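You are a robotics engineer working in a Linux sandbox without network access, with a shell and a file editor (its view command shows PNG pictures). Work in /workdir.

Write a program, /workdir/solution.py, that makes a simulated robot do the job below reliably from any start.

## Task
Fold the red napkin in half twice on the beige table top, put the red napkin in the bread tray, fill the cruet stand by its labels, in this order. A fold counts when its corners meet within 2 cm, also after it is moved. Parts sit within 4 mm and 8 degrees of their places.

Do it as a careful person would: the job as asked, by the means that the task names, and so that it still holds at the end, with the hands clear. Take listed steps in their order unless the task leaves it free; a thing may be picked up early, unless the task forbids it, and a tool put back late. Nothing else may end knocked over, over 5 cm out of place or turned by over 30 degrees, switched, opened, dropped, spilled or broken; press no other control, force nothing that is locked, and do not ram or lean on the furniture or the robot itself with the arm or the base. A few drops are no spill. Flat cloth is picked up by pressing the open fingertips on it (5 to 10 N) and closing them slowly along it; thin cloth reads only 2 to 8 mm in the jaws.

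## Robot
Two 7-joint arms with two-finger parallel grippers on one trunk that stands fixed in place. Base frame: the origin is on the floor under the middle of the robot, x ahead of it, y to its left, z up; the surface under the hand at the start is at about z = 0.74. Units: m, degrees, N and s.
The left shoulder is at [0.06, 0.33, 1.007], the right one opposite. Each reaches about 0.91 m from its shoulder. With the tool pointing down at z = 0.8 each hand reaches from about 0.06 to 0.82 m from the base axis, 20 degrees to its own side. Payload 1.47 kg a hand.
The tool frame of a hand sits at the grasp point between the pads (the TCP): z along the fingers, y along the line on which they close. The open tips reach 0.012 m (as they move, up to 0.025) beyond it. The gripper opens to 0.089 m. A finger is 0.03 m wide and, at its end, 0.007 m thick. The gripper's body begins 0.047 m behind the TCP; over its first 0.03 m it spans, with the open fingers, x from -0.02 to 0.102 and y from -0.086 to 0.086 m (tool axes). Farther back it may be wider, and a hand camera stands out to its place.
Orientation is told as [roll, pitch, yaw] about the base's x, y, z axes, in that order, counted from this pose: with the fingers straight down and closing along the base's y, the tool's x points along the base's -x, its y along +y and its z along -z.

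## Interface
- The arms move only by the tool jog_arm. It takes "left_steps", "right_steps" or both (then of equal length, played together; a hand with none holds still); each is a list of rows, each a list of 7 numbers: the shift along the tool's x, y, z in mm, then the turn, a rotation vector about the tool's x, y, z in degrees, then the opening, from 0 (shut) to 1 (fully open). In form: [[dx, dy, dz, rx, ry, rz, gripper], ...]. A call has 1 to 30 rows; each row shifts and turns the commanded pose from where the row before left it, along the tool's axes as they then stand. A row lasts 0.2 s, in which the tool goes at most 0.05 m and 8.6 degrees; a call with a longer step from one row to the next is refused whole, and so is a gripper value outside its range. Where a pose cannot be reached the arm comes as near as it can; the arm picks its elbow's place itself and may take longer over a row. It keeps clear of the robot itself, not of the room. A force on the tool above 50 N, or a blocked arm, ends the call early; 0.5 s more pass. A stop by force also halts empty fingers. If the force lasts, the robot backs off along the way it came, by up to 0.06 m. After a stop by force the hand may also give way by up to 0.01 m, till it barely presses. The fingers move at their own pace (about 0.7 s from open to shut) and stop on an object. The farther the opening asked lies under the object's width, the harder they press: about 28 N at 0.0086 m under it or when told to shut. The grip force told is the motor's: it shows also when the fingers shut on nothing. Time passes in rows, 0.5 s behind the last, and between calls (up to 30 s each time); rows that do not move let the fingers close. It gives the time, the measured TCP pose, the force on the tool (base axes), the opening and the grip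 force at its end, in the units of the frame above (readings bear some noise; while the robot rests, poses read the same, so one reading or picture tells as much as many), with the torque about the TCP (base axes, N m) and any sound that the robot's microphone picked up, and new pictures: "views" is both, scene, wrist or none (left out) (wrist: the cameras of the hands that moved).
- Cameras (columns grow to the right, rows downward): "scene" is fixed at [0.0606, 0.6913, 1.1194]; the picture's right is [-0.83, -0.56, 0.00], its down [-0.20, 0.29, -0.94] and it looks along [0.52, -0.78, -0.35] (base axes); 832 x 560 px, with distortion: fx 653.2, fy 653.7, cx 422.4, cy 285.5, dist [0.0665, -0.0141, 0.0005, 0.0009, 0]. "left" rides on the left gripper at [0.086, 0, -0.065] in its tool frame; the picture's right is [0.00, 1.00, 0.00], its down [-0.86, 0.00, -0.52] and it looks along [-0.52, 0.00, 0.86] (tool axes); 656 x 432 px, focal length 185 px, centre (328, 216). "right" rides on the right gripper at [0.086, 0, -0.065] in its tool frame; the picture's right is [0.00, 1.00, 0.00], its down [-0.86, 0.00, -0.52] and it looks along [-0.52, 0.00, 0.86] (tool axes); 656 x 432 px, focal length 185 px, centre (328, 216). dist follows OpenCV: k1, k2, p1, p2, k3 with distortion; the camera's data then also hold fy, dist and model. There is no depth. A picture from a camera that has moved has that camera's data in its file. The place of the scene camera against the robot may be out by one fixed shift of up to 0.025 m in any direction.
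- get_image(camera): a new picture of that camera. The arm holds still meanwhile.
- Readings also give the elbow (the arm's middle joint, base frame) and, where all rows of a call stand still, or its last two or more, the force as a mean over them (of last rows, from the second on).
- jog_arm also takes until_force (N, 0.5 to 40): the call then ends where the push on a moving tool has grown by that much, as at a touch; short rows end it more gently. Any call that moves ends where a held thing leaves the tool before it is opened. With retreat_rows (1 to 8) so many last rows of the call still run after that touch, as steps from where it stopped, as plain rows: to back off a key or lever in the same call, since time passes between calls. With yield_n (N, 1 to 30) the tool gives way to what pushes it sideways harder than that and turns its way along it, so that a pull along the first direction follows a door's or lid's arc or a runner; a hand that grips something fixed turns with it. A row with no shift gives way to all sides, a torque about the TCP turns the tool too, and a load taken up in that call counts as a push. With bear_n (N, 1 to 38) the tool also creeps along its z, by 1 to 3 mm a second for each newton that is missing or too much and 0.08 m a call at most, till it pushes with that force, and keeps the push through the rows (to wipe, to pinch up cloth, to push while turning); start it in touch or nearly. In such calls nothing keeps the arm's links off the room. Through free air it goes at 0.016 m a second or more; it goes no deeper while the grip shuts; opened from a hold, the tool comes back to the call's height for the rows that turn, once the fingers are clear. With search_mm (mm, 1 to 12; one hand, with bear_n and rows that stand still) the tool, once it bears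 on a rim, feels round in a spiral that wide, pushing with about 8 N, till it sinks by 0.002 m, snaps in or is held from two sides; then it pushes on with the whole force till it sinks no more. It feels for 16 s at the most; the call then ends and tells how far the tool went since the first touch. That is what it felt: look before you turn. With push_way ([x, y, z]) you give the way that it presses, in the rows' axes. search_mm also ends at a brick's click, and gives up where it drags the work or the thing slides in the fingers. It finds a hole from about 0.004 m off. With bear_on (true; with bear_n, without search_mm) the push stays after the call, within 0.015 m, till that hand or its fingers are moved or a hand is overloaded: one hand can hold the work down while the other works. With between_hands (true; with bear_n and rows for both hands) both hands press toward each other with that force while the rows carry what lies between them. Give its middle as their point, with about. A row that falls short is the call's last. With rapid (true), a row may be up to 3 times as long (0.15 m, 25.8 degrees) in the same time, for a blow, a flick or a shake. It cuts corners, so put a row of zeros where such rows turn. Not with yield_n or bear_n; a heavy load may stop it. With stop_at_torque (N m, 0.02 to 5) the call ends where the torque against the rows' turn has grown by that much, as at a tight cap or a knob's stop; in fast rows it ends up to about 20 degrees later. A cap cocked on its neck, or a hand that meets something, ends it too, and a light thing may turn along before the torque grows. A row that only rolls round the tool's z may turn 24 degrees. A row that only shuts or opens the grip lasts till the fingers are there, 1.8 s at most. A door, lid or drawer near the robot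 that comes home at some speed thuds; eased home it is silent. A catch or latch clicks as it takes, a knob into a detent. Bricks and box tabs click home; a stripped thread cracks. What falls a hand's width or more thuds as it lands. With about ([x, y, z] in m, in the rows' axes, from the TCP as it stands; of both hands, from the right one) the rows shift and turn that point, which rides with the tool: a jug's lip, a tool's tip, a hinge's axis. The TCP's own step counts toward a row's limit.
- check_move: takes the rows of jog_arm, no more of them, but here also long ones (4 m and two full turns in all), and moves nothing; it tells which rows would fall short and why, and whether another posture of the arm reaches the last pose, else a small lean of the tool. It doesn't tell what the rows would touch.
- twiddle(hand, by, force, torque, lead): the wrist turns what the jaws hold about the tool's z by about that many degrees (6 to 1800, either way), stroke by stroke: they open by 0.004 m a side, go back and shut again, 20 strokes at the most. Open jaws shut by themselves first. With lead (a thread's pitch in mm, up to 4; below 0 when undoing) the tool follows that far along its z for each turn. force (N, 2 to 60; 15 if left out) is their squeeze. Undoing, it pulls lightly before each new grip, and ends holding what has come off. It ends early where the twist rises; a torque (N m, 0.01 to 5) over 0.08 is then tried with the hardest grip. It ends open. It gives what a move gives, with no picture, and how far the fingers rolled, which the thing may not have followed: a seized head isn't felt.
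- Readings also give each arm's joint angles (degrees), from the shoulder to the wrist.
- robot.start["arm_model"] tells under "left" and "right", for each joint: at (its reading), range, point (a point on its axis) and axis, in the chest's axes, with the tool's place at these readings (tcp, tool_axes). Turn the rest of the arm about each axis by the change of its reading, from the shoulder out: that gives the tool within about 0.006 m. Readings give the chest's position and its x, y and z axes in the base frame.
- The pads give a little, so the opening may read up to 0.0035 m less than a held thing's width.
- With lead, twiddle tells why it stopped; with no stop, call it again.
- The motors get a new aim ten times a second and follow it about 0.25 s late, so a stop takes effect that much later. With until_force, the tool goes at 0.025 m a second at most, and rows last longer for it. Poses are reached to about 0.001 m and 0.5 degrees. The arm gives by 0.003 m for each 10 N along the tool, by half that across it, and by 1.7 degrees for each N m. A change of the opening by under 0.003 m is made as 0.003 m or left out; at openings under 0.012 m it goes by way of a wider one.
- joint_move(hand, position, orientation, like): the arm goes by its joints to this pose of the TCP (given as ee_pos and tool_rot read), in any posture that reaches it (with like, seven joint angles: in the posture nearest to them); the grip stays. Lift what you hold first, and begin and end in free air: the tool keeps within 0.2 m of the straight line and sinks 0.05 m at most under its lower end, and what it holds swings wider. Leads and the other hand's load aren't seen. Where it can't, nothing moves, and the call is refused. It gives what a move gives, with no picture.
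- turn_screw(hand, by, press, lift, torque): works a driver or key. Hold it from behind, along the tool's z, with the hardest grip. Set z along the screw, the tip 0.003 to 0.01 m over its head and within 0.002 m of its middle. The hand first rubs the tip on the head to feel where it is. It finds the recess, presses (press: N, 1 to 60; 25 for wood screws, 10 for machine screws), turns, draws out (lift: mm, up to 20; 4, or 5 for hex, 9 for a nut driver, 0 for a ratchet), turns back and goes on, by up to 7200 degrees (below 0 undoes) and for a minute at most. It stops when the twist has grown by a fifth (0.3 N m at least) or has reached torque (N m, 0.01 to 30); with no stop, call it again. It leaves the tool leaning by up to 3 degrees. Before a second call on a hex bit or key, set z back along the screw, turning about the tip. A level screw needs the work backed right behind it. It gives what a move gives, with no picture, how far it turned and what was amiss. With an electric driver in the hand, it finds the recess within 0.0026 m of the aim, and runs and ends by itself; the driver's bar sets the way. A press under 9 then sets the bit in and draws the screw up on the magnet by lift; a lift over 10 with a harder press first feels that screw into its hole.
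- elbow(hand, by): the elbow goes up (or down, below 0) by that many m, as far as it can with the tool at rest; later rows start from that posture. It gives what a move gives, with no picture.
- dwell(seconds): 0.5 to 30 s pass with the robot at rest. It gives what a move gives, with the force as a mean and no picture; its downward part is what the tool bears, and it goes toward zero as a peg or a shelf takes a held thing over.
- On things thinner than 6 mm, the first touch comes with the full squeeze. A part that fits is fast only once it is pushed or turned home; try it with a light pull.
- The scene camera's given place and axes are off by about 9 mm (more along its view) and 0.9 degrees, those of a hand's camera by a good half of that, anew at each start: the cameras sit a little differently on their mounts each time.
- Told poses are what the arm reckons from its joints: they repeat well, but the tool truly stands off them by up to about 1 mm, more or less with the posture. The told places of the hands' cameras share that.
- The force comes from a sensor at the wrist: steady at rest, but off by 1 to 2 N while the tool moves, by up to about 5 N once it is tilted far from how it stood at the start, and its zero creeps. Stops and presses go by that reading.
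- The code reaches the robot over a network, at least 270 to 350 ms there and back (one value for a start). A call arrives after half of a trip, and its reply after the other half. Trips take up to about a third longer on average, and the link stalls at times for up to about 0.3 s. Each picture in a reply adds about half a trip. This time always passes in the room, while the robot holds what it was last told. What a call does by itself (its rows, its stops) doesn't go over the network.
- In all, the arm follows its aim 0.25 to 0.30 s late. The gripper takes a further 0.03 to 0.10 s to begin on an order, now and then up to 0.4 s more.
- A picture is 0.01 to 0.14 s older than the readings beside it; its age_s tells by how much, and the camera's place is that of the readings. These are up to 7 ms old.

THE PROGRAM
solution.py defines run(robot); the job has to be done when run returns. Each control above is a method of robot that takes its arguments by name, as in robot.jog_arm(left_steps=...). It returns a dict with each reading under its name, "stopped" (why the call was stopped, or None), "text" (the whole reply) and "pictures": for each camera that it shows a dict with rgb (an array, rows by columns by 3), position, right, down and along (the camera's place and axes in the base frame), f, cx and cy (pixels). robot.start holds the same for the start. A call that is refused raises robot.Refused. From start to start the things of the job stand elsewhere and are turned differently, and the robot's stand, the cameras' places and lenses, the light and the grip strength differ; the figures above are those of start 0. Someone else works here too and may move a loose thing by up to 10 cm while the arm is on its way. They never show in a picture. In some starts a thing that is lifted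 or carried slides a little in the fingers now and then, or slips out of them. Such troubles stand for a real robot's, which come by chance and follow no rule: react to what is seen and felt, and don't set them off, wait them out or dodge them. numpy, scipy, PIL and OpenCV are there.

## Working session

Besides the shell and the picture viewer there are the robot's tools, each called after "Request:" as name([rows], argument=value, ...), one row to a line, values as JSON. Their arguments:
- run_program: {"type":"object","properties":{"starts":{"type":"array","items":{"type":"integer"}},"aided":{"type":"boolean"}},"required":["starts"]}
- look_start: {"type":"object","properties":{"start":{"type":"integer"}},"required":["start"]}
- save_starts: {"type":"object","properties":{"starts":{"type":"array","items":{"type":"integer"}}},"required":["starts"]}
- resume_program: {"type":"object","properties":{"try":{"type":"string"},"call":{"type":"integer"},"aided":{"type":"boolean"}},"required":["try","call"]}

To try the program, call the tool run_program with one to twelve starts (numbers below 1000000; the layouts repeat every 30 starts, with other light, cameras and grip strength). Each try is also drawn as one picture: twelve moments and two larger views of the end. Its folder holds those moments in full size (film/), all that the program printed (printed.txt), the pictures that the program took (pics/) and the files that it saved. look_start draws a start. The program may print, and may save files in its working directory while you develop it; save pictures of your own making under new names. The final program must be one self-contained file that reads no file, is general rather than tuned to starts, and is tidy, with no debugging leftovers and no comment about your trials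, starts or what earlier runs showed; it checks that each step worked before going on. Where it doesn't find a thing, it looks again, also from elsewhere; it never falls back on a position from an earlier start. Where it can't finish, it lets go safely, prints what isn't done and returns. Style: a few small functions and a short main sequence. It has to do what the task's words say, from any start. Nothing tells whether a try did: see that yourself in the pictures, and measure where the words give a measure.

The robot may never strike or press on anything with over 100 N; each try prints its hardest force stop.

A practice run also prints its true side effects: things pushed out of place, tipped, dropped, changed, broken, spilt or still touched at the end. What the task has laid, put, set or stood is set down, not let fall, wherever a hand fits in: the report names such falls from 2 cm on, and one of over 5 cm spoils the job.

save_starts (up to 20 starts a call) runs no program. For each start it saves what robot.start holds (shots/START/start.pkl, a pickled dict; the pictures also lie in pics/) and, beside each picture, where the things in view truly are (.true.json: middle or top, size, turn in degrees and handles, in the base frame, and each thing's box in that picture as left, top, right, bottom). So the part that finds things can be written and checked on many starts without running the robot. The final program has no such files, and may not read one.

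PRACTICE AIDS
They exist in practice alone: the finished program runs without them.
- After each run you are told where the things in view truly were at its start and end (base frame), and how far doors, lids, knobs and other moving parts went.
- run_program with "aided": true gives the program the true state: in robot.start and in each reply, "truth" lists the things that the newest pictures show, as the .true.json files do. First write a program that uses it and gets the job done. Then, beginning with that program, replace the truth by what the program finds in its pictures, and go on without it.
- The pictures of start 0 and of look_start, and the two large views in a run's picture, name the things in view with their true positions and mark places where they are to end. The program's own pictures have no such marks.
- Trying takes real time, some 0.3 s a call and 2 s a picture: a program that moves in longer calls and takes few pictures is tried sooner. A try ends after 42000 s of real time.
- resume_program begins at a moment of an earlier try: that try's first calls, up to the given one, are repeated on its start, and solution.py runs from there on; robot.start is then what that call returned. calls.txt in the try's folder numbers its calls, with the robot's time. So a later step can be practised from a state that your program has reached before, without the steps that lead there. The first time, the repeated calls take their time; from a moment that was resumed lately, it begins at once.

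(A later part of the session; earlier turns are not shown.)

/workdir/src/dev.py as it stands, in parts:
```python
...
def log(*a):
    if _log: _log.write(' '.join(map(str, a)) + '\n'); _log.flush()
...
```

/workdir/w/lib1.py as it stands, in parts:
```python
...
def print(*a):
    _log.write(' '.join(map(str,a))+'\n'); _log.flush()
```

```bash
cd /workdir; cat > w/j1.py <<'E'
import sys,glob,re,numpy as np
# per cycle: relative corners (order fT,fB,nB,nT) at each stage
def rel(l):
    c=np.array(eval(l[l.index('[['):l.index(']]')+2])); return c
run=sys.argv[1]
for d in sorted(glob.glob(f'runs/{run}_*')):
    L=open(d+'/log.txt').read().split('\n'); print('==',d[-3:])
    stage=None; first=True; gap=None; w=[]
    for l in L:
        if l.startswith('ST hem'): hem=rel(l)
        if l.startswith('F1'): f1=(hem[0]-hem[1])[:2],(hem[3]-hem[2])[:2]
        if l.startswith('F2 start'): stage='F2'; first=True; var=eval(l[9:]); w=[]
        if stage=='F2' and 'ASTRIDE' in l and first: w.append(re.findall(r'\], (0\.\d+)\)',l))
        if l.startswith('GAP'): gap=l
        if l.startswith('ST seen') and first:
            c=rel(l); first=False; m=c[:,:2].mean(0)
            print(stage,var['rise'] if stage=='F2' else '     ',l.split()[2].rjust(3),' '.join('%4d,%3d,%2d'%(*(p[:2]-m),p[2]-740) for p in c),'| seen',gap.split()[1], ('F1 %s %s'%(f1[0].astype(int),f1[1].astype(int)) if stage=='F2' else ''),w if stage=='F2' else '')
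        if l.startswith('F2 drape') or l.startswith('F2 mid'): stage='TR'; first=True
E
python3 w/j1.py 035
```

```text
== 750
F2 0.0003  42    0,  2, 1   20,  2, 2  -19,-11, 8   -1,  5, 3 | seen 18 F1 [ 3 -7] [-5 13] [['0.0027', '0.0104']]
TR        47   19, -3, 5   15,  1,10  -26, -7,14   -8,  9, 8 | seen 28  
F2 0.002  40    6,  7, 2   13,  0, 9  -26,  2, 3    5,-10,12 | seen 24 F1 [-5 -7] [-14  -6] [['0.0024', '0.0095']]
TR        42   14,  8, 7   13, -2,15  -26,  3, 6   -2, -8,17 | seen 31  
== 751
F2 0.002  43   17,-10, 1   16, -5, 1  -16, 16, 1  -18, -1, 1 | seen 43 F1 [ 2 -5] [ -1 -14] []
TR        20    5,  0, 9    7, -2, 9   -8, 10, 5   -4, -9, 5 | seen 24  
== 752
F2 0.001  39   -6,  9, 2   16, -2, 1  -22, -2, 2   12, -3, 4 | seen 29 F1 [ 0 -5] [0 1] [['0.0031', '0.0027']]
TR        26   -6,  7, 6   14, -2, 5  -12, -2, 7    4, -3,22 | seen 25  
F2 0.002  44   -7,  4,10   26,  0, 4  -17, -1, 3    0, -3, 3 | seen 17 F1 [  7 -16] [ 3 -4] [['0.0074', '0.0027']]
TR        33    0,  7,13   16,  2,15  -14, -3, 7   -3, -5, 9 | seen 23  
F2 0.0003  41    8,  5, 7  -21,-13, 2   13,  5, 1   -1,  1, 1 | seen 5 F1 [-15   9] [-2 -5] [['0.0101', '0.002'], ['0.0105', '0.0035']]
TR        39    1,  7, 8  -24,-10, 7   12,  3, 8   11,  0, 7 | seen 41  
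F2 0.002  24   -4,  7, 1   10,  2, 4  -10, -8, 3    3, -1, 5 | seen 9 F1 [ 0 -3] [0 1] [['0.0031', '0.0097']]
TR        29   11,  4, 7    9,  1,12   -6, -9,11  -15,  3,16 | seen 32  
== 754
F2 0.0003  25   -2,  8, 1   11, -4, 3  -12,  0, 8    2, -4,14 | seen 21 F1 [3 5] [-4 -7] [['0.0039', '0.0023']]
TR        28    7,  2, 5    7, -3,10   -2,  2,16  -13,  0,24 | seen 22  
F2 0.002  30  -16,  0, 1   14,  4, 3  -10,  1, 4   12, -5, 4 | seen 37 F1 [13 -2] [-6 -2] [['0.0029', '0.0039']]
TR        18    4,  4, 4    5,  0,11   -7, -2, 8   -3, -3,19 | seen 32  
F2 0.0003  44   -8, -4, 1   24, -2, 1  -19,  3, 4    3,  3, 5 | seen 19 F1 [ 15 -19] [ 1 -3] [['0.0031', '0.0068']]
TR        40    6, -6, 4   21, -5, 8  -18,  0, 6  -10, 12,14 | seen 41  
F2 0.001  48  -28, -2, 3   20,  2, 4    2,  1,10    6, -1,11 | seen 40 F1 [22 -6] [ 5 -4] [['0.0031', '0.0031']]
TR        35  -14, -1, 9   18,  8,12    0,  7,21   -5,-14,15 | seen 15  
== 759
F2 0.002  36    3,  6, 8    7,  4, 1    5,  8, 1  -16,-20, 1 | seen 6 F1 [ 4 -1] [  3 -15] []
TR        11   -2,  0,15    2, -2, 7    2,  3, 6   -2, -1, 5 | seen 7  
== 761
F2 0.002 190   12, 35, 3  -89,-104,10   47, 26, 1   30, 43, 1 | seen 26 F1 [-4 -2] [-2 -6] [['0.0105', '0.0027']]
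F2 0.001  25   -8,  7, 7   11, -4, 1   -3,  0, 5    0, -3, 1 | seen 26 F1 [  5 -21] [ 4 -1] [['0.0024', '0.0033']]
TR        15    5,  5, 8    5, -2, 7   -7,  1,11   -4, -3,12 | seen 17  
F2 0.0003  43   -8, 13, 1   19,  0, 4  -21,-16, 3   10,  3, 4 | seen 31 F1 [-3 -3] [ 1 -1] [['0.0027', '0.0036']]
TR        41    8,  9, 5   11,  1,23  -22,-15, 7    1,  3,29 | seen 42  
== 762
F2 0.0003  23   -5,  8, 4    8, -5, 1    5, -1, 5   -7, -1,17 | seen 24 F1 [-5 -3] [-18 -13] [['0.0035', '0.0035']]
TR        29    9,  6, 6   11, -8, 7   -7,  1,11  -13,  1,20 | seen 22  
== 763
F2 0.0003  33    9,-12, 4    5,  5, 1    0,  0, 1  -15,  8, 1 | seen 17 F1 [ -2 -13] [  7 -10] []
TR        27    5,-13, 9    3,  3, 5    0,  1, 5   -8,  9, 5 | seen 25  
F2 0.0003  20    3, -1, 9    8,  4, 2    0, -3, 1  -11,  1, 1 | seen 6 F1 [ 2 -6] [ 7 -7] []
TR        24  -11,  4,12   -4,  8, 5    8, -6, 6    8, -5, 5 | seen 23  
== 764
F2 0.001  25  -13,  9, 1    9, -2, 1   -3, -6, 3    7,  0, 1 | seen 27 F1 [-2 -8] [3 2] [['0.0045', '0.0033']]
TR        19    0,  6, 5   12, -1, 5   -6, -4, 7   -4,  0, 8 | seen 16  
F2 0.002  41  -11, 16, 1   10, 10, 1   -5, -5, 7    6,-20, 3 | seen 18 F1 [ 1 -5] [  8 -22] [['0.0033', '0.0048']]
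TR        40    0, 16, 7   13, 10,10   -5, -4,20   -6,-23, 6 | seen 31  
F2 0.001  31   -8, 17, 1   14, -3, 1   -9, -4, 3    3, -8, 8 | seen 47 F1 [-5 -6] [  3 -13] [['0.0036', '0.006']]
TR        21   -8, 11, 6    5, -2, 6    0, -4,12    2, -4,14 | seen 23  
F2 0.002  32   12,-13, 8    0,  3, 4   -2,  3, 3  -10,  6, 1 | seen 32 F1 [ 19 -17] [ 6 -5] [['0.0045', '0.0033']]
TR        14   -5, -3,12    5,  0, 5    3,  0, 4   -2,  4, 1 | seen 320  
== 765
F2 0.0003  52  -13, 21, 1   23,-16, 1  -22,-13, 2   12,  8, 1 | seen 53 F1 [-5  6] [3 5] [['0.004', '0.0048']]
TR        40   -3, 18, 5   17,-13, 5  -23,-13, 7    9,  8, 5 | seen 38  
F2 0.001  32  -16, -5, 1   12,  5, 4   -9, -1, 4   12,  2, 6 | seen 5 F1 [  6 -21] [10  6] [['0.0044', '0.0035']]
TR        22   -5,  4, 5   11,  2,15   -7, -5, 7    2, -1, 9 | seen 6  
F2 0.002  29    0, 13, 1   15,  1, 1  -12,  2, 4   -3,-16, 5 | seen 22 F1 [-4 -5] [-14 -21] [['0.0033', '0.0029']]
TR        43   11,  5, 5   13,  3, 5    3, -1, 9  -27, -8,15 | seen 28  
== 772
== 773
F2 0.001  38  -11, 11, 1   16, -1, 1  -20,-10, 4   15,  0, 2 | seen 31 F1 [-1 -8] [4 6] [['0.0024', '0.0032']]
TR        41    9,  7, 5   16,  1, 9  -22,-11, 7   -4,  3, 9 | seen 41  
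F2 0.002  26   -5,  9, 3    8,  5, 1  -10,-14, 3    7,  0, 2 | seen 15 F1 [-1 -8] [-3 12] [['0.0036', '0.0044']]
TR        24    0,  7, 7    2,  6, 8  -10,-13, 7    7, -1, 7 | seen 13  
F2 0.001  33    5, -1, 2  -15, -2, 2   16, -5, 1   -7, 10, 2 | seen 32 F1 [-3 -3] [-1 -2] [['0.0036', '0.0032']]
TR        28   -1,  0, 8  -13, -2, 6   14, -3, 7    0,  6, 5 | seen 20  
F2 0.002  27   -6, 10, 1   10,-12, 1   -1,  0, 3   -3,  2, 3 | seen 27 F1 [-11  -4] [-6 -1] [['0.0036', '0.0072']]
TR        36    2, 17, 5    6,-18, 7   -4,  0, 8   -3,  1, 9 | seen 19  
```

```bash
cd /workdir; for s in 751 759 763; do echo == $s; grep -E '^(F1|F2 mid|TRAY|HEMGAPS|LOPSIDED|GAP|ST seen)|pinched|NAP mid' runs/035_start$s/log.txt | awk '/^F1/{f=1} /^TRAY/{print; f=0} f' | grep -v '^ST' | sed -E 's/^#[0-9]+ (t[0-9.]+) wall[0-9]+ pinched (left|right).* w /\2 w/; s/NAP mid.*mm/NAPmid/' | awk '/^F1/{printf "\n"; n=0} {n++; if(n<24) printf "%s | ", $0}' | cut -c1-620; echo; done
```

```text
== 751

F1 mid 22 35 | left w0.0021 | right w0.0099 | left w0.0024 | right w0.0021 | left w0.0027 | right w0.0024 | left w0.0021 | right w0.0021 | left w0.0021 | right w0.0024 | left w0.0021 | right w0.0021 | 
F1 mid 10 18 | HEMGAPS [0.02  0.004] | left w0.0033 | right w0.0021 | left w0.0021 | right w0.0024 | left w0.0024 | right w0.0021 | left w0.0021 | right w0.0024 | left w0.0024 | right w0.0021 | left w0.0021 | right w0.0021 | left w0.0021 | right w0.0021 | left w0.0021 | right w0.0021 | 
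F1 mid 3 15 | HEMGAPS [0.008 0.004] | left w0.0021 | right w0.0027 |   NAP pinched [[0.398, 0.041, 0.747], [0.659, 0.178, 0.741], [0.655, 0.181, 0.742], [0.388, 0.054, 0.741]] top 0.776 mm [  5  17 293 295 296 298] | LOPSIDED -4 4 |   NAPmid [  5  18 271 273 274 277] | GAP 43 [[2.0, 1.0], [-33.0, 27.0], [0.0, 0.0]] 0.272 0.004 | GAP 37 [[-0.0, 0.0], [-34.0, 13.0], [0.0, 0.0]] 0.269 0.0025 | GAP 4 [[-3.0, 0.0], [-4.0, 2.0], [0.0, 0.0]] 0.269 0.004 | F2 mid 4 35 | GAP 24 [[1.0, -1.0], [-18.0, 13.0], [0.0, 0.0]] 0.295 0.004 | TRAY mid 24 20 t 884.7 | 
F1 mid 27 10 | HEMGAPS [0.024 0.004] | left w0.0099 | right w0.0021 | left w0.0021 | right w0.0021 | left w0.0084 | right w0.0021 | left w0.0021 | right w0.0021 | left w0.0024 | right w0.0021 | left w0.0024 | right w0.0021 | 
F1 mid 21 18 | HEMGAPS [ 0.022 -0.003] | left w0.0033 | right w0.0021 | left w0.0021 | right w0.0021 | left w0.0021 | right w0.0027 | left w0.0024 | right w0.0021 | left w0.0015 | right w0.0021 | 
F1 mid 22 18 | HEMGAPS [0.018 0.008] | left w0.0024 | right w0.0021 |   NAP pinched [[0.598, 0.309, 0.744], [0.596, 0.319, 0.748], [0.331, 0.24, 0.743], [0.331, 0.219, 0.745]] top 0.773 mm [ 11  21 276 277 282 283] | LOPSIDED -22 8 |   NAPmid [ 12  21 266 267 268 270] | HEMGAPS [0.026 0.007] | left w0.0039 | right w0.0021 | left w0.0021 | right w0.0021 | left w0.0024 | right w0.0027 | left w0.0021 | right w0.0027 | left w0.0027 | right w0.0081 | left w0.0021 | right w0.0024 | left w0.0015 | right w0.0027 | left w0.0021 | 

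== 759

F1 mid 7 15 | HEMGAPS [0.013 0.003] | left w0.0027 | right w0.0027 |   NAP pinched [[0.585, 0.323, 0.747], [0.592, 0.325, 0.741], [0.311, 0.229, 0.741], [0.315, 0.215, 0.742]] top 0.778 mm [  9  15 290 291 297 298] | LOPSIDED -7 5 |   NAPmid [ 10  13 267 269 275 277] | GAP 6 [[3.0, -4.0], [-2.0, -0.0], [0.0, 0.0]] 0.228 0.004 | F2 mid 6 36 | GAP 7 [[5.0, 5.0], [3.0, 6.0], [0.0, 0.0]] 0.212 0.004 | TRAY mid 7 11 t 719.0 | 
F1 mid 13 19 | HEMGAPS [0.002 0.014] | left w0.0027 | right w0.0084 |   NAP pinched [[0.674, 0.166, 0.745], [0.392, 0.055, 0.744], [0.388, 0.057, 0.744], [0.647, 0.156, 0.744]] top 0.779 mm [  4  29 274 277 303 306] | HEMGAPS [-0.003  0.01 ] | left w0.0027 | right w0.0095 |   NAP pinched [[0.674, 0.164, 0.745], [0.391, 0.059, 0.744], [0.389, 0.06, 0.745], [0.647, 0.154, 0.744]] top 0.779 mm [  2  29 273 275 302 303] | HEMGAPS [-0.003  0.009] | left w0.003 | right w0.0095 |   NAP pinched [[0.676, 0.167, 0.745], [0.393, 0.06, 0.744], [0.391, 0.061, 0.745], [0.648, 0.157, 0.744]] top 0.778 mm [  2  30 273 274 303 30
F1 mid 54 37 | left w0.0019 | right w0.0046 | left w0.0019 | right w0.0023 | left w0.0046 | right w0.0019 | left w0.0027 | right w0.0019 | left w0.0023 | right w0.0027 | left w0.0023 | right w0.0019 | 
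F1 mid 49 23 | HEMGAPS [ 0.012 -0.002] | left w0.003 | right w0.0027 |   NAP pinched [[0.318, 0.208, 0.745], [0.337, 0.215, 0.741], [0.592, 0.335, 0.742], [0.587, 0.332, 0.743]] top 0.777 mm [  6  21 276 282 296 302] | LOPSIDED -23 -9 |   NAPmid [  7  20 253 260 272 279] | HEMGAPS [ 0.032 -0.004] | left w0.0027 | right w0.0023 | left w0.0019 | right w0.0023 | left w0.0019 | right w0.0023 | left w0.0027 | right w0.0023 | 
F1 mid 15 27 | left w0.0027 | right w0.0019 | left w0.0019 | right w0.0023 | 

== 763

F1 mid 13 13 | HEMGAPS [0.008 0.016] | left w0.0033 | right w0.0022 |   NAP pinched [[0.569, 0.186, 0.741], [0.295, 0.067, 0.742], [0.286, 0.071, 0.742], [0.564, 0.198, 0.743]] top 0.772 mm [ 10  13 299 299 305 306] | LOPSIDED -1 -11 |   NAPmid [  9  12 280 280 285 286] | GAP 17 [[-6.0, 14.0], [-7.0, 16.0], [0.0, 0.0]] 0.257 0.004 | GAP 7 [[-4.0, -6.0], [-6.0, -3.0], [0.0, 0.0]] 0.257 0.0025 | F2 mid 7 32 | GAP 25 [[-2.0, 13.0], [-14.0, 20.0], [0.0, 0.0]] 0.263 0.004 | GAP 23 [[-2.0, 11.0], [-16.0, 17.0], [0.0, 0.0]] 0.261 0.0025 | GAP 8 [[0.0, 6.0], [-1.0, 8.0], [0.0, 0.0]] 0.255 0.004 | TRAY mid 8 14 t 342.6 | 
F1 mid 10 16 | HEMGAPS [-0.     0.009] | left w0.0033 | right w0.0019 |   NAP pinched [[0.286, 0.055, 0.744], [0.297, 0.062, 0.746], [0.563, 0.176, 0.741], [0.556, 0.18, 0.745]] top 0.773 mm [  9  13 285 289 298 302] | HEMGAPS [-0.001  0.007] | left w0.0033 | right w0.0022 |   NAP pinched [[0.286, 0.058, 0.745], [0.296, 0.066, 0.746], [0.564, 0.178, 0.741], [0.556, 0.179, 0.745]] top 0.773 mm [  9  13 283 291 296 303] | LOPSIDED 2 -19 |   NAPmid [  9  13 266 274 279 286] | HEMGAPS [-0.006  0.005] | left w0.0019 | right w0.0022 |   NAP pinched [[0.278, 0.075, 0.745], [0.286, 0.083, 0.745], [0.566, 0.169, 0.741], [
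F1 mid 5 33 | left w0.0019 | right w0.0111 | left w0.0019 | right w0.0022 | left w0.0096 | right w0.0019 | left w0.0111 | right w0.0022 | 
F1 mid 26 23 | HEMGAPS [ 0.013 -0.001] | left w0.0022 | right w0.0015 |   NAP pinched [[0.304, 0.038, 0.741], [0.286, 0.05, 0.741], [0.552, 0.189, 0.743], [0.552, 0.199, 0.742]] top 0.773 mm [ 10  22 290 296 300 305] | HEMGAPS [ 0.019 -0.   ] | left w0.0022 | right w0.0019 |   NAP pinched [[0.289, 0.046, 0.741], [0.28, 0.059, 0.741], [0.545, 0.189, 0.743], [0.542, 0.192, 0.741]] top 0.777 mm [  5  16 292 293 294 295] | HEMGAPS [ 0.013 -0.002] | left w0.0044 | right w0.003 |   NAP pinched [[0.293, 0.042, 0.741], [0.288, 0.055, 0.742], [0.545, 0.18, 0.743], [0.543, 0.184, 0.741]] top 0.778 mm [  5  14 286 286 287 2
F1 mid 15 10 | HEMGAPS [0.006 0.005] | left w0.0033 | right w0.0022 |   NAP pinched [[0.28, 0.051, 0.748], [0.552, 0.176, 0.746], [0.56, 0.179, 0.741], [0.286, 0.048, 0.749]] top 0.773 mm [  7  10 295 299 304 308] | LOPSIDED 1 -15 |   NAPmid [  7   9 272 277 281 285] | GAP 6 [[4.0, 4.0], [3.0, 6.0], [0.0, 0.0]] 0.241 0.004 | F2 mid 6 20 | GAP 23 [[18.0, -14.0], [3.0, 0.0], [0.0, 0.0]] 0.276 0.004 | TRAY mid 23 24 t 1999.9 | 
```

```bash
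cd /workdir; cat w/q1.py; for s in 762 772; do tail -25 runs/035_start$s/log.txt | cut -c1-200 | grep -v '^  File\|^    '; done; grep -n STOP runs/035_start761/log.txt
```

```text
exec(open('w/dv.py').read())
import sys
ims=[];lab=[]
crop=[int(x) for x in sys.argv[3].split(',')] if sys.argv[3]!='-' else None
for pat in sys.argv[4:]:
  for f in sorted(glob.glob('runs/'+pat)):
    im=pickle.load(open(f,'rb'))['pic']['rgb'][...,::-1]; ims.append(im); lab.append(f.split('start')[1].replace('shot_','')[:-4])
sheet(ims,'w/a.jpg',int(sys.argv[1]),float(sys.argv[2]),crop=crop,labels=lab)
ST laid 31 [[-192.0, 606.0, 747.0], [-190.0, 592.0, 748.0], [-207.0, 601.0, 751.0], [-217.0, 599.0, 762.0]]
SHORT [('left', array([  0.512,  -0.313,   0.829,  -0.777,   8.802, -12.519]), array([  0.513,  -0.314,   0.846,  -0.804,   8.896, -12.721,   0.04 ]))]
GAP 22 [[22.0, 1.0], [21.0, 2.0], [0.0, 0.0]] 0.29 0.004
ST seen 29 [[-195.0, 607.0, 746.0], [-193.0, 593.0, 747.0], [-211.0, 602.0, 751.0], [-217.0, 602.0, 760.0]]
TRAY drape 22 29 t 599.8
SHORT [('left', array([ 0.557, -0.23 ,  0.864,  9.156,  8.638, -2.028]), array([ 0.552, -0.229,  0.781, -0.75 ,  7.999, -0.105,  0.04 ]))]
SHORT [('left', array([ 0.556, -0.229,  0.874,  9.146,  8.752, -2.111]), array([ 0.557, -0.23 ,  0.924,  9.156,  8.638, -2.028,  0.04 ]))]
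Traceback (most recent call last):
<run_path>.Failed: the napkin is not in sight

#240 t540.4 wall1364 swept right [  0.678   0.213   0.763 -58.783  16.379  21.157] q [39. 83.  5. 27.  2. 44. 96.] F [5.7, 3.7, 12.5] w 0.0107
  NAP swept [[0.731, 0.248, 0.747], [0.475, 0.094, 0.751], [0.471, 0.09, 0.742], [0.714, 0.227, 0.741]] top 0.768 mm [ 11  28 274 279 299 304]
  #241 t542.9 STOP stopped in row 3 (right hand): the held thing left the tool; the commanded pose is now the
#242 t542.9 wall1377 hang left [  0.62    0.318   0.875 120.757  -1.47   -5.534] q [  9.  24. -11. 101.  12.  58. 113.] F [0.7, -0.8, -0.1] w 0.0041
#242 t542.9 wall1377 hang right [  0.672   0.211   0.862 -59.242  16.293  21.23 ] q [39. 67.  4. 40.  2. 47. 98.] F [-0.2, -0.6, 0.0] w 0.0
  NAP hang [[0.673, 0.32, 0.782], [0.505, 0.121, 0.751], [0.502, 0.117, 0.742], [0.669, 0.318, 0.775]] top 0.875 mm [  8  10 257 262 263 268]
  taut 0.1124 0.1212 0.1218
Traceback (most recent call last):
<run_path>.Failed: the napkin is not in sight

12:  #25 t50.4 STOP stopped in row 7 (left hand): the force on the tool changed by as much as was asked; the c
24:  #38 t85.7 STOP stopped in row 3 (right hand): the force on the tool changed by as much as was asked; the 
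48:  #63 t147.9 STOP stopped in row 7 (right hand): the force on the tool changed by as much as was asked; the 
126:  #154 t340.6 STOP stopped in row 7 (right hand): the force on the tool changed by as much as was asked; the 
241:  #296 t636.8 STOP stopped in row 21 (left hand): the force on the tool passed its limit at 66 N (the reading
253:  #306 t652.5 STOP stopped in row 5 (right hand): the force on the tool passed its limit at 54 N (the reading
260:  #312 t662.3 STOP stopped in row 5 (right hand): the force on the tool passed its limit at 51 N (the reading
339:  #399 t882.4 STOP stopped in row 6 (right hand): the force on the tool changed by as much as was asked; the 
417:  #497 t1090.0 STOP stopped in row 1 (right hand): the force on the tool changed by as much as was asked; the 
465:  #555 t1237.8 STOP stopped in row 8 (right hand): the force on the tool changed by as much as was asked; the 
489:  #582 t1286.2 STOP stopped in row 13 (left hand): the held thing left the tool; the commanded pose is now the
496:  #592 t1308.8 STOP stopped in row 10 (right hand): the force on the tool passed its limit at 56 N (the readin
503:  #602 t1335.4 STOP stopped in row 10 (right hand): the force on the tool passed its limit at 52 N (the readin
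533:  #637 t1426.9 STOP stopped in row 1 (right hand): the force on the tool changed by as much as was asked; the 
544:  #650 t1460.2 STOP stopped in row 1 (right hand): the force on the tool changed by as much as was asked; the 
555:  #663 t1495.9 STOP stopped in row 1 (right hand): the force on the tool changed by as much as was asked; the 
566:  #676 t1532.4 STOP stopped in row 1 (right hand): the force on the tool changed by as much as was asked; the 
703:  #846 t1964.3 STOP stopped in row 8 (right hand): the force on the tool changed by as much as was asked; the 
733:  #879 t2021.8 STOP stopped in row 3 (right hand): the force on the tool changed by as much as was asked; the 
```

```bash
cd /workdir; ls runs/035_start773 | grep shot | sed 's/shot_//; s/.pkl//' | awk -F_ '$3!~/^look/' | tr '\n' ' ' | cut -c1-1800; echo; sed -n '/^F2 start/,/^TRAY/p' runs/035_start773/log.txt | head -60 | cut -c1-190
```

```text
002_left_cal 003_left_cal 005_right_cal 008_left_survey5 009_right_survey5 011_left_survey5 012_right_survey5 014_left_survey5 015_right_survey5 019_right_vinegar-low 027_right_vinegar-done 039_scene_hang 050_scene_hang 061_scene_hang 072_scene_hang 075_left_half 076_right_half 078_left_laid0.02 079_right_laid0.02 081_left_laid0.01 082_right_laid0.01 084_left_laid 085_right_laid 088_left_unironed 093_left_hems 094_right_hems 101_left_swept 102_right_swept 104_scene_hang 107_left_half 108_right_half 110_left_laid0.02 111_right_laid0.02 113_left_laid0.01 114_right_laid0.01 116_left_laid 117_right_laid 120_left_unironed 128_left_inspect 135_left_slid 139_left_swept 141_scene_over 143_left_laid 147_left_inspect 152_left_inspect 158_scene_hang 173_scene_hang 184_scene_hang 195_scene_hang 198_left_half 199_right_half 201_left_laid0.02 202_right_laid0.02 204_left_laid0.01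 205_right_laid0.01 207_left_laid 208_right_laid 211_left_unironed 216_left_hems 217_right_hems 224_left_swept 225_right_swept 227_scene_hang 230_left_half 231_right_half 233_left_laid0.02 234_right_laid0.02 236_left_laid0.01 237_right_laid0.01 239_left_laid 240_right_laid 243_left_unironed 251_left_inspect 258_left_slid 262_left_swept 264_scene_over 266_left_laid 270_left_inspect 276_scene_hang 291_scene_hang 304_scene_hang 317_scene_hang 330_scene_hang 343_scene_hang 363_scene_hang 374_scene_hang 392_scene_hang 403_scene_hang 406_left_half 407_right_half 409_left_laid0.02 410_right_laid0.02 412_left_laid0.01 413_right_laid0.01 415_left_laid 416_right_laid 419_left_unironed 424_left_hems 425_right_hems 432_left_swept 433_right_swept 435_scene_hang 438_left_half 439_right_half 441_scene_hang 444_left_half 445_right_half 447_scene_hang 458_scene_hang 469_scene_hang 480_scene_hang 491_scene_hang 502_scene_hang 5

F2 start {'shift': 0, 'fold': 2, 'rise': 0.001}
ROUND 4 call 97 area 0.51 [0.325 0.161 0.339 0.151] [0.001 0.004 0.005 0.003] t 210.9 wall 512
  NAP  [[0.634, 0.182, 0.744], [0.632, 0.19, 0.745], [0.334, 0.044, 0.742], [0.335, 0.051, 0.741]] top 0.764 mm [  7   8 326 328 330 332]
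  ASTRIDE ('left', np.float64(-0.9), [-1.9, -0.9, 9.2], 0.0024) ('right', np.float64(-0.6), [-2.1, -1.6, 8.8], 0.0032)
#102 t221.2 wall548 swept left [  0.313   0.192   0.766 116.787   9.117   0.107] q [-10. -12.  50. 172.  21.  10. 136.] F [-2.1, -0.9, 9.2] w 0.0024
#102 t221.2 wall548 swept right [  0.368   0.083   0.766 -63.19    5.809   7.321] q [ 41.  24.  12. 127. -13.  21. 126.] F [-2.1, -1.5, 8.8] w 0.0032
  NAP swept [[0.634, 0.185, 0.744], [0.631, 0.193, 0.744], [0.379, 0.066, 0.75], [0.376, 0.074, 0.741]] top 0.768 mm [  9  12 281 281 281 282]
#104 t226.1 wall571 hang left [  0.3     0.192   1.086 114.9     1.684  -3.628] q [ -3. -46.  19. 133.  17.  89. 126.] F [0.2, -0.5, -0.3] w 0.0024
#104 t226.1 wall571 hang right [  0.354   0.081   1.083 -64.69   -1.895   3.307] q [ 35.   4.  19.  94.   2.  81. 118.] F [-0.1, -0.2, -0.2] w 0.0027
  NAP hang [[0.349, 0.091, 0.75], [0.364, 0.079, 0.764], [0.362, 0.062, 1.067], [0.358, 0.069, 1.058]] top 1.087 mm [ 12  24 294 303 309 319]
  taut 0.1173 0.1261 0.1268
targets [[0.309, 0.225], [0.36, 0.087]] span 0.147 [0.003 0.016]
  NAP half [[0.358, 0.08, 0.741], [0.387, 0.076, 0.741], [0.511, 0.13, 0.837], [0.507, 0.138, 0.828]] top 0.854 mm [ 13  29 161 166 182 187]
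  overhang 0.009 0.0125 [0.378 0.172] 110.29
  NAP lineup [[0.358, 0.08, 0.741], [0.387, 0.076, 0.741], [0.409, 0.095, 0.772], [0.403, 0.102, 0.763]] top 0.789 mm [13 29 38 42 55 62]
  overhang -0.001 0.0 [0.368 0.169] 108.98
  NAP lineup [[0.357, 0.08, 0.741], [0.386, 0.075, 0.741], [0.396, 0.091, 0.762], [0.391, 0.098, 0.754]] top 0.777 mm [12 27 28 29 41 46]
#117 t241.4 wall654 laid left [  0.348   0.229   0.773 108.689   1.062  -4.075] q [ -3.  -7.  24. 164.  18.  21. 113.] F [0.4, -1.2, 0.1] w 0.0024
#117 t241.4 wall654 laid right [  0.388   0.109   0.772 -71.689  -1.604   3.893] q [ 39.  30.  14. 112.  -5.  36. 127.] F [-0.2, 0.7, 0.8] w 0.0027
  NAP laid [[0.357, 0.08, 0.741], [0.386, 0.075, 0.741], [0.393, 0.089, 0.756], [0.39, 0.097, 0.747]] top 0.774 mm [12 22 23 29 38 40]
#120 t247.3 wall675 unironed left [  0.33    0.223   0.834 108.986   0.891  -3.818] q [ -0. -25.  23. 164.  21.  38. 114.] F [-0.1, -0.6, -0.5] w 0.0404
#120 t247.3 wall675 unironed right [  0.371   0.103   0.834 -71.589  -1.579   3.796] q [ 39.  21.  15. 114.  -2.  43. 126.] F [-0.3, 0.1, 0.1] w 0.0404
  NAP unironed [[0.358, 0.079, 0.741], [0.389, 0.075, 0.741], [0.379, 0.083, 0.745], [0.388, 0.098, 0.744]] top 0.767 mm [13 18 22 23 31 36]
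GAP 31 [[10.0, -1.0], [-19.0, 11.0], [0.0, 0.0]] 0.285 0.004
ST seen 38 [[-388.0, 51.0, 741.0], [-360.0, 39.0, 741.0], [-397.0, 30.0, 744.0], [-361.0, 40.0, 742.0]]
F2 drape 31 38
tray [ 0.389 -0.182  0.   ] [ 0.387 -0.185  0.   ] 0.8387160789153214 RISE 0.003
ST slid 37 [[130.0, -283.0, 741.0], [158.0, -296.0, 741.0], [122.0, -305.0, 744.0], [157.0, -296.0, 741.0]]
  ASTRIDE ('left', np.float64(0.4), [-0.5, -5.0, 8.9], 0.0064)
#139 t296.2 wall769 swept left [ 0.372  0.03   0.766  5.628 -0.749 10.678] q [ 20.  21.  26. 128. -23.  44.  70.] F [-0.5, -4.9, 8.9] w 0.0064
#139 t296.2 wall769 swept right [  0.141  -0.283   1.302 -60.     -0.173  -0.1  ] q [ 31. -45.  -0.  90.  -0. 135.  91.] F [-0.1, -0.3, -0.1] w 0.052
  NAP swept [[0.294, 0.159, 0.741], [0.282, 0.131, 0.741], [0.293, 0.156, 0.743], [0.304, 0.123, 0.744]] top 0.772 mm [ 4 24 27 30 35 37]
#141 t300.1 wall789 over left [ 0.386 -0.11   0.839  0.297 -0.405  0.898] q [ 26.  27.  30. 107. -17.  52.  66.] F [-0.1, 0.0, -0.2] w 0.0032
#141 t300.1 wall789 over right [  0.141  -0.283   1.302 -60.     -0.123  -0.187] q [ 31. -45.  -0.  90.  -0. 135.  91.] F [0.1, -0.1, -0.1] w 0.052
  NAP over [[0.314, 0.007, 0.741], [0.304, -0.011, 0.741], [0.309, -0.013, 0.744], [0.322, -0.036, 0.747]] top 0.844 mm [ 6 21 21 27 31 44]
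ST over 44 [[-11.0, -304.0, 741.0], [7.0, -314.0, 741.0], [-36.0, -322.0, 747.0], [-13.0, -309.0, 744.0]]
#143 t303.9 wall810 laid left [ 0.387 -0.224  0.778  0.1    0.4   -0.099] q [ 42.  49.  25.  81. -23.  55.  72.] F [0.0, -0.5, 0.2] w 0.0032
#143 t303.9 wall810 laid right [  0.141  -0.283   1.302 -60.     -0.173  -0.1  ] q [ 31. -45.  -0.  90.  -0. 135.  91.] F [-0.1, -0.4, -0.1] w 0.052
  NAP laid [[0.311, -0.089, 0.748], [0.304, -0.096, 0.745], [0.308, -0.113, 0.75], [0.322, -0.128, 0.747]] top 0.782 mm [10 18 21 24 37 41]
ST laid 41 [[-96.0, -304.0, 745.0], [-89.0, -311.0, 748.0], [-128.0, -322.0, 747.0], [-113.0, -308.0, 750.0]]
GAP 41 [[41.0, -4.0], [33.0, 5.0], [0.0, 0.0]] 0.281 0.004
ST seen 41 [[-98.0, -305.0, 745.0], [-91.0, -311.0, 749.0], [-130.0, -323.0, 747.0], [-112.0, -309.0, 749.0]]
  ASTRIDE ('left', np.float64(1.2), [-0.1, -0.5, 4.2], 0.0136)
GAP 13 [[10.0, -1.0], [1.0, 8.0], [0.0, 0.0]] 0.278 0.0025
ST seen 37 [[-99.0, -304.0, 745.0], [-92.0, -310.0, 746.0], [-127.0, -323.0, 747.0], [-107.0, -310.0, 747.0]]
TRAY drape 13 37 t 329.1
F2 start {'shift': 0, 'fold': 2, 'rise': 0.002}
ROUND 8 call 220 area 0.51 [0.321 0.161 0.334 0.16 ] [0.001 0.004 0.006 0.001] t 482.3 wall 1322
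  NAP  [[0.633, 0.17, 0.743], [0.63, 0.178, 0.743], [0.335, 0.042, 0.742], [0.328, 0.052, 0.741]] top 0.754 mm [  9  12 324 325 327 327]
  ASTRIDE ('left', np.float64(-0.8), [-0.9, -2.1, 3.9], 0.0036) ('right', np.float64(-0.8), [-4.7, -1.7, 8.7], 0.0044)
#225 t492.4 wall1356 swept left [  0.312   0.196   0.767 114.31   12.303   1.138] q [ -5. -12.  40. 174.   0.   6. 150.] F [-0.9, -2.2, 3.7] w 0.0036
#225 t492.4 wall1356 swept right [  0.366   0.075   0.767 -65.5     9.001   8.418] q [ 46.  22.   6. 131. -14.  16. 131.] F [-4.5, -1.6, 8.7] w 0.0044
  NAP swept [[0.631, 0.168, 0.744], [0.628, 0.176, 0.744], [0.374, 0.067, 0.742], [0.366, 0.084, 0.74]] top 0.767 mm [  9  19 276 276 278 278]
#227 t497.2 wall1381 hang left [  0.3     0.196   1.089 115.096   1.733  -3.936] q [ 10. -44.  10. 133.  10.  87. 133.] F [-0.2, -0.6, 0.2] w 0.0036
#227 t497.2 wall1381 hang right [  0.356   0.077   1.085 -65.093  -1.95    3.725] q [ 39.   4.  14.  94.   3.  81. 117.] F [-0.2, -0.3, 0.3] w 0.0044
  NAP hang [[0.381, 0.05, 0.778], [0.378, 0.06, 0.78], [0.359, 0.066, 1.06], [0.351, 0.084, 1.058]] top 1.086 mm [ 11  20 280 281 283 284]
  taut 0.1257 0.1354 0.1355
targets [[0.335, 0.207], [0.403, 0.065]] span 0.157 [-0.012 -0.014]
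  NAP half [[0.407, 0.063, 0.747], [0.421, 0.065, 0.744], [0.509, 0.135, 0.829], [0.501, 0.152, 0.827]] top 0.853 mm [ 14  19 141 144 149 152]
  overhang 0.008 0.0125 [0.411 0.156] 115.64
```

```bash
cd /workdir; cat > w/j2.py <<'E'
import sys,glob,re,numpy as np
def cs(l): return np.array(eval(l[l.index('[['):l.index(']]')+2]))*1000
run=sys.argv[1]; u=-np.array([np.cos(np.radians(25)),np.sin(np.radians(25)),0]); 
for d in sorted(glob.glob(f'runs/{run}_*')):
    if int(d[-3:])%100%4==3 or d[-3:]=='764': continue
    L=open(d+'/log.txt').read().split('\n'); on=False
    for l in L:
        if l.startswith('LAB'): lab=eval(l[4:]) if not on else lab
        if l.startswith('F2 start'): on=True; st={}
        if on and l.startswith('  NAP'):
            tag=l.split()[1]; tag='flat' if tag.startswith('[') else tag
            st[tag]=cs(l)[lab]
        if on and l.startswith('ST seen'):
            on=False
            v=np.array([-u[1],u[0],0]); c=st['flat']; v*=np.sign((c.mean(0)-0)@v*0+1)
            f=lambda t,i,j:'%4d,%3d'%((st[t][i]-st[t][j])@u,(st[t][i]-st[t][j])@v)
            h=st['hang']; 
            print(d[-3:],'far T-B flat',f('flat',0,1),'hang z %3d %3d %s'%(h[0,2]-740,h[1,2]-740,f('hang',0,1)),'half',f('half',0,1),'z%2d%3d'%(st['half'][0,2]-740,st['half'][1,2]-740),'| near T-B flat',f('flat',3,2),'swept',f('swept',3,2),'z%3d%3d'%(st['swept'][3,2]-740,st['swept'][2,2]-740),'laid',f('laid',3,2),'z%3d%3d'%(st['laid'][3,2]-740,st['laid'][2,2]-740),'rel',f('unironed',3,2))
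        if l.startswith('F1'): on=False
E
python3 w/j2.py 035
```

```text
750 far T-B flat    3,  7 hang z  28  22   -6, -4 half  -20, -1 z 1  4 | near T-B flat   -5,-13 swept    0,-12 z  9  4 laid    2,-12 z 14  9 rel   14, -6
750 far T-B flat   -4,  7 hang z  15  15   -7, -6 half   -4, -9 z 5 11 | near T-B flat  -13,  6 swept    5,  4 z 28  4 laid    0,  6 z 34  7 rel   19,  7
752 far T-B flat    0,  5 hang z  30  19  -20,-17 half  -20,-15 z 7  1 | near T-B flat    0, -1 swept    3,  5 z 28  1 laid    0,  3 z 33  5 rel   28,  5
752 far T-B flat    6,-16 hang z  36  12   -3,  7 half  -31,  7 z10  1 | near T-B flat    2, -4 swept    2, -2 z 10  1 laid    0, -1 z 15  6 rel   20, -1
752 far T-B flat  -21,  8 hang z 313 299  -13, 13 half  -15,  9 z89 74 | near T-B flat   -2, -5 swept   -3, -7 z  3  3 laid   16, -2 z  1  1 rel   17, -3
752 far T-B flat    0, -2 hang z  17  21    3,  0 half   14,  5 z 4  1 | near T-B flat    0,  1 swept   -1, -2 z  2  8 laid    0,  0 z  2 10 rel   -9,  1
754 far T-B flat    3, -4 hang z  26  22  -10, -7 half  -12,-14 z 1  4 | near T-B flat   -3,  7 swept    1, 17 z  8 11 laid    1, 21 z 12 17 rel    7, 14
754 far T-B flat   13,  2 hang z  37  17  -18, -6 half  -29,  1 z 1  9 | near T-B flat   -5,  1 swept    1,  3 z 16 10 laid    0,  4 z 20 12 rel    0,  4
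754 far T-B flat   13,-19 hang z  34  11  -25, -3 half  -28,  1 z 1  1 | near T-B flat    0, -3 swept    0, -3 z 19  4 laid    1,  2 z 17  8 rel   10, -3
754 far T-B flat   22, -7 hang z  40  10  -14,  4 half  -44,  4 z 9  3 | near T-B flat    5, -3 swept    1, 17 z 18 14 laid    1, 17 z 23 20 rel   -3,  4
761 far T-B flat    4, -2 hang z 232 315  -16,144 half   17,130 z 2 86 | near T-B flat    1, -6 swept    1, -5 z  4  4 laid  -15, 18 z  1  1 rel  -16, 17
761 far T-B flat -332,-20 hang z  25 331   -3,-10 half  124, -2 z13 99 | near T-B flat -334,  0 swept -284,  0 z  1  2 laid   40, -2 z  4  7 rel   19, -4
761 far T-B flat  331,-17 hang z 317  25  -14,-14 half -142, -8 z87 11 | near T-B flat  335,-15 swept  279,-13 z 12  5 laid  -18,-10 z 18  1 rel    7,-13
762 far T-B flat   -5,  3 hang z  25  21    1, -8 half  -12,-15 z 9  1 | near T-B flat  -17, 13 swept    2,  6 z 16  0 laid  -13, -1 z 20  4 rel  -22,  0
765 far T-B flat   -4,  6 hang z  35  20  -37, 31 half  -25, 41 z 1  1 | near T-B flat    3,  5 swept    0, 12 z 11  1 laid   -2, 12 z 18  8 rel   22, 19
765 far T-B flat    4, 21 hang z  34  26  -24, 15 half  -24,  6 z 1 15 | near T-B flat   10, -5 swept    1,  1 z 17 12 laid    0,  0 z 22 16 rel   13,  0
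765 far T-B flat   -4, -4 hang z  38  37   -9, -6 half  -14, 12 z 1  1 | near T-B flat  -14,-20 swept    3,-12 z 15  0 laid    0,-13 z 20  5 rel    0,-19
773 far T-B flat   -1, -8 hang z  24  10   -8, 17 half  -24, 15 z 1  1 | near T-B flat    3,  5 swept    0,  8 z 10  1 laid    0,  8 z 16  7 rel   14,  9
773 far T-B flat    0, -8 hang z  40  38   -1,-10 half  -13,  4 z 4  7 | near T-B flat   -2, 12 swept    0, 18 z  2  0 laid    0, 19 z  8  5 rel    5, 19
773 far T-B flat -327, 18 hang z 318   8  -10,-11 half  152,-15 z89  2 | near T-B flat -329, 19 swept -283, 16 z 11  5 laid   20, 12 z 16  2 rel    4, 15
773 far T-B flat  -10, -3 hang z  26  29   -8, 10 half  -12, 23 z 1  1 | near T-B flat   -6, -1 swept    0,  2 z  7 12 laid    0,  4 z 16 17 rel   -9,  2
```

```bash
cd /workdir; python3 w/q1.py 4 1.0 128,60,528,380 '035_start773/shot_10[12]*' '035_start773/shot_10[78]*' '035_start773/shot_11[67]*' '035_start773/shot_120*' '035_start773/shot_128*' '035_start773/shot_22[45]*' '035_start773/shot_23[01]*'
```

```text
(no output)
```

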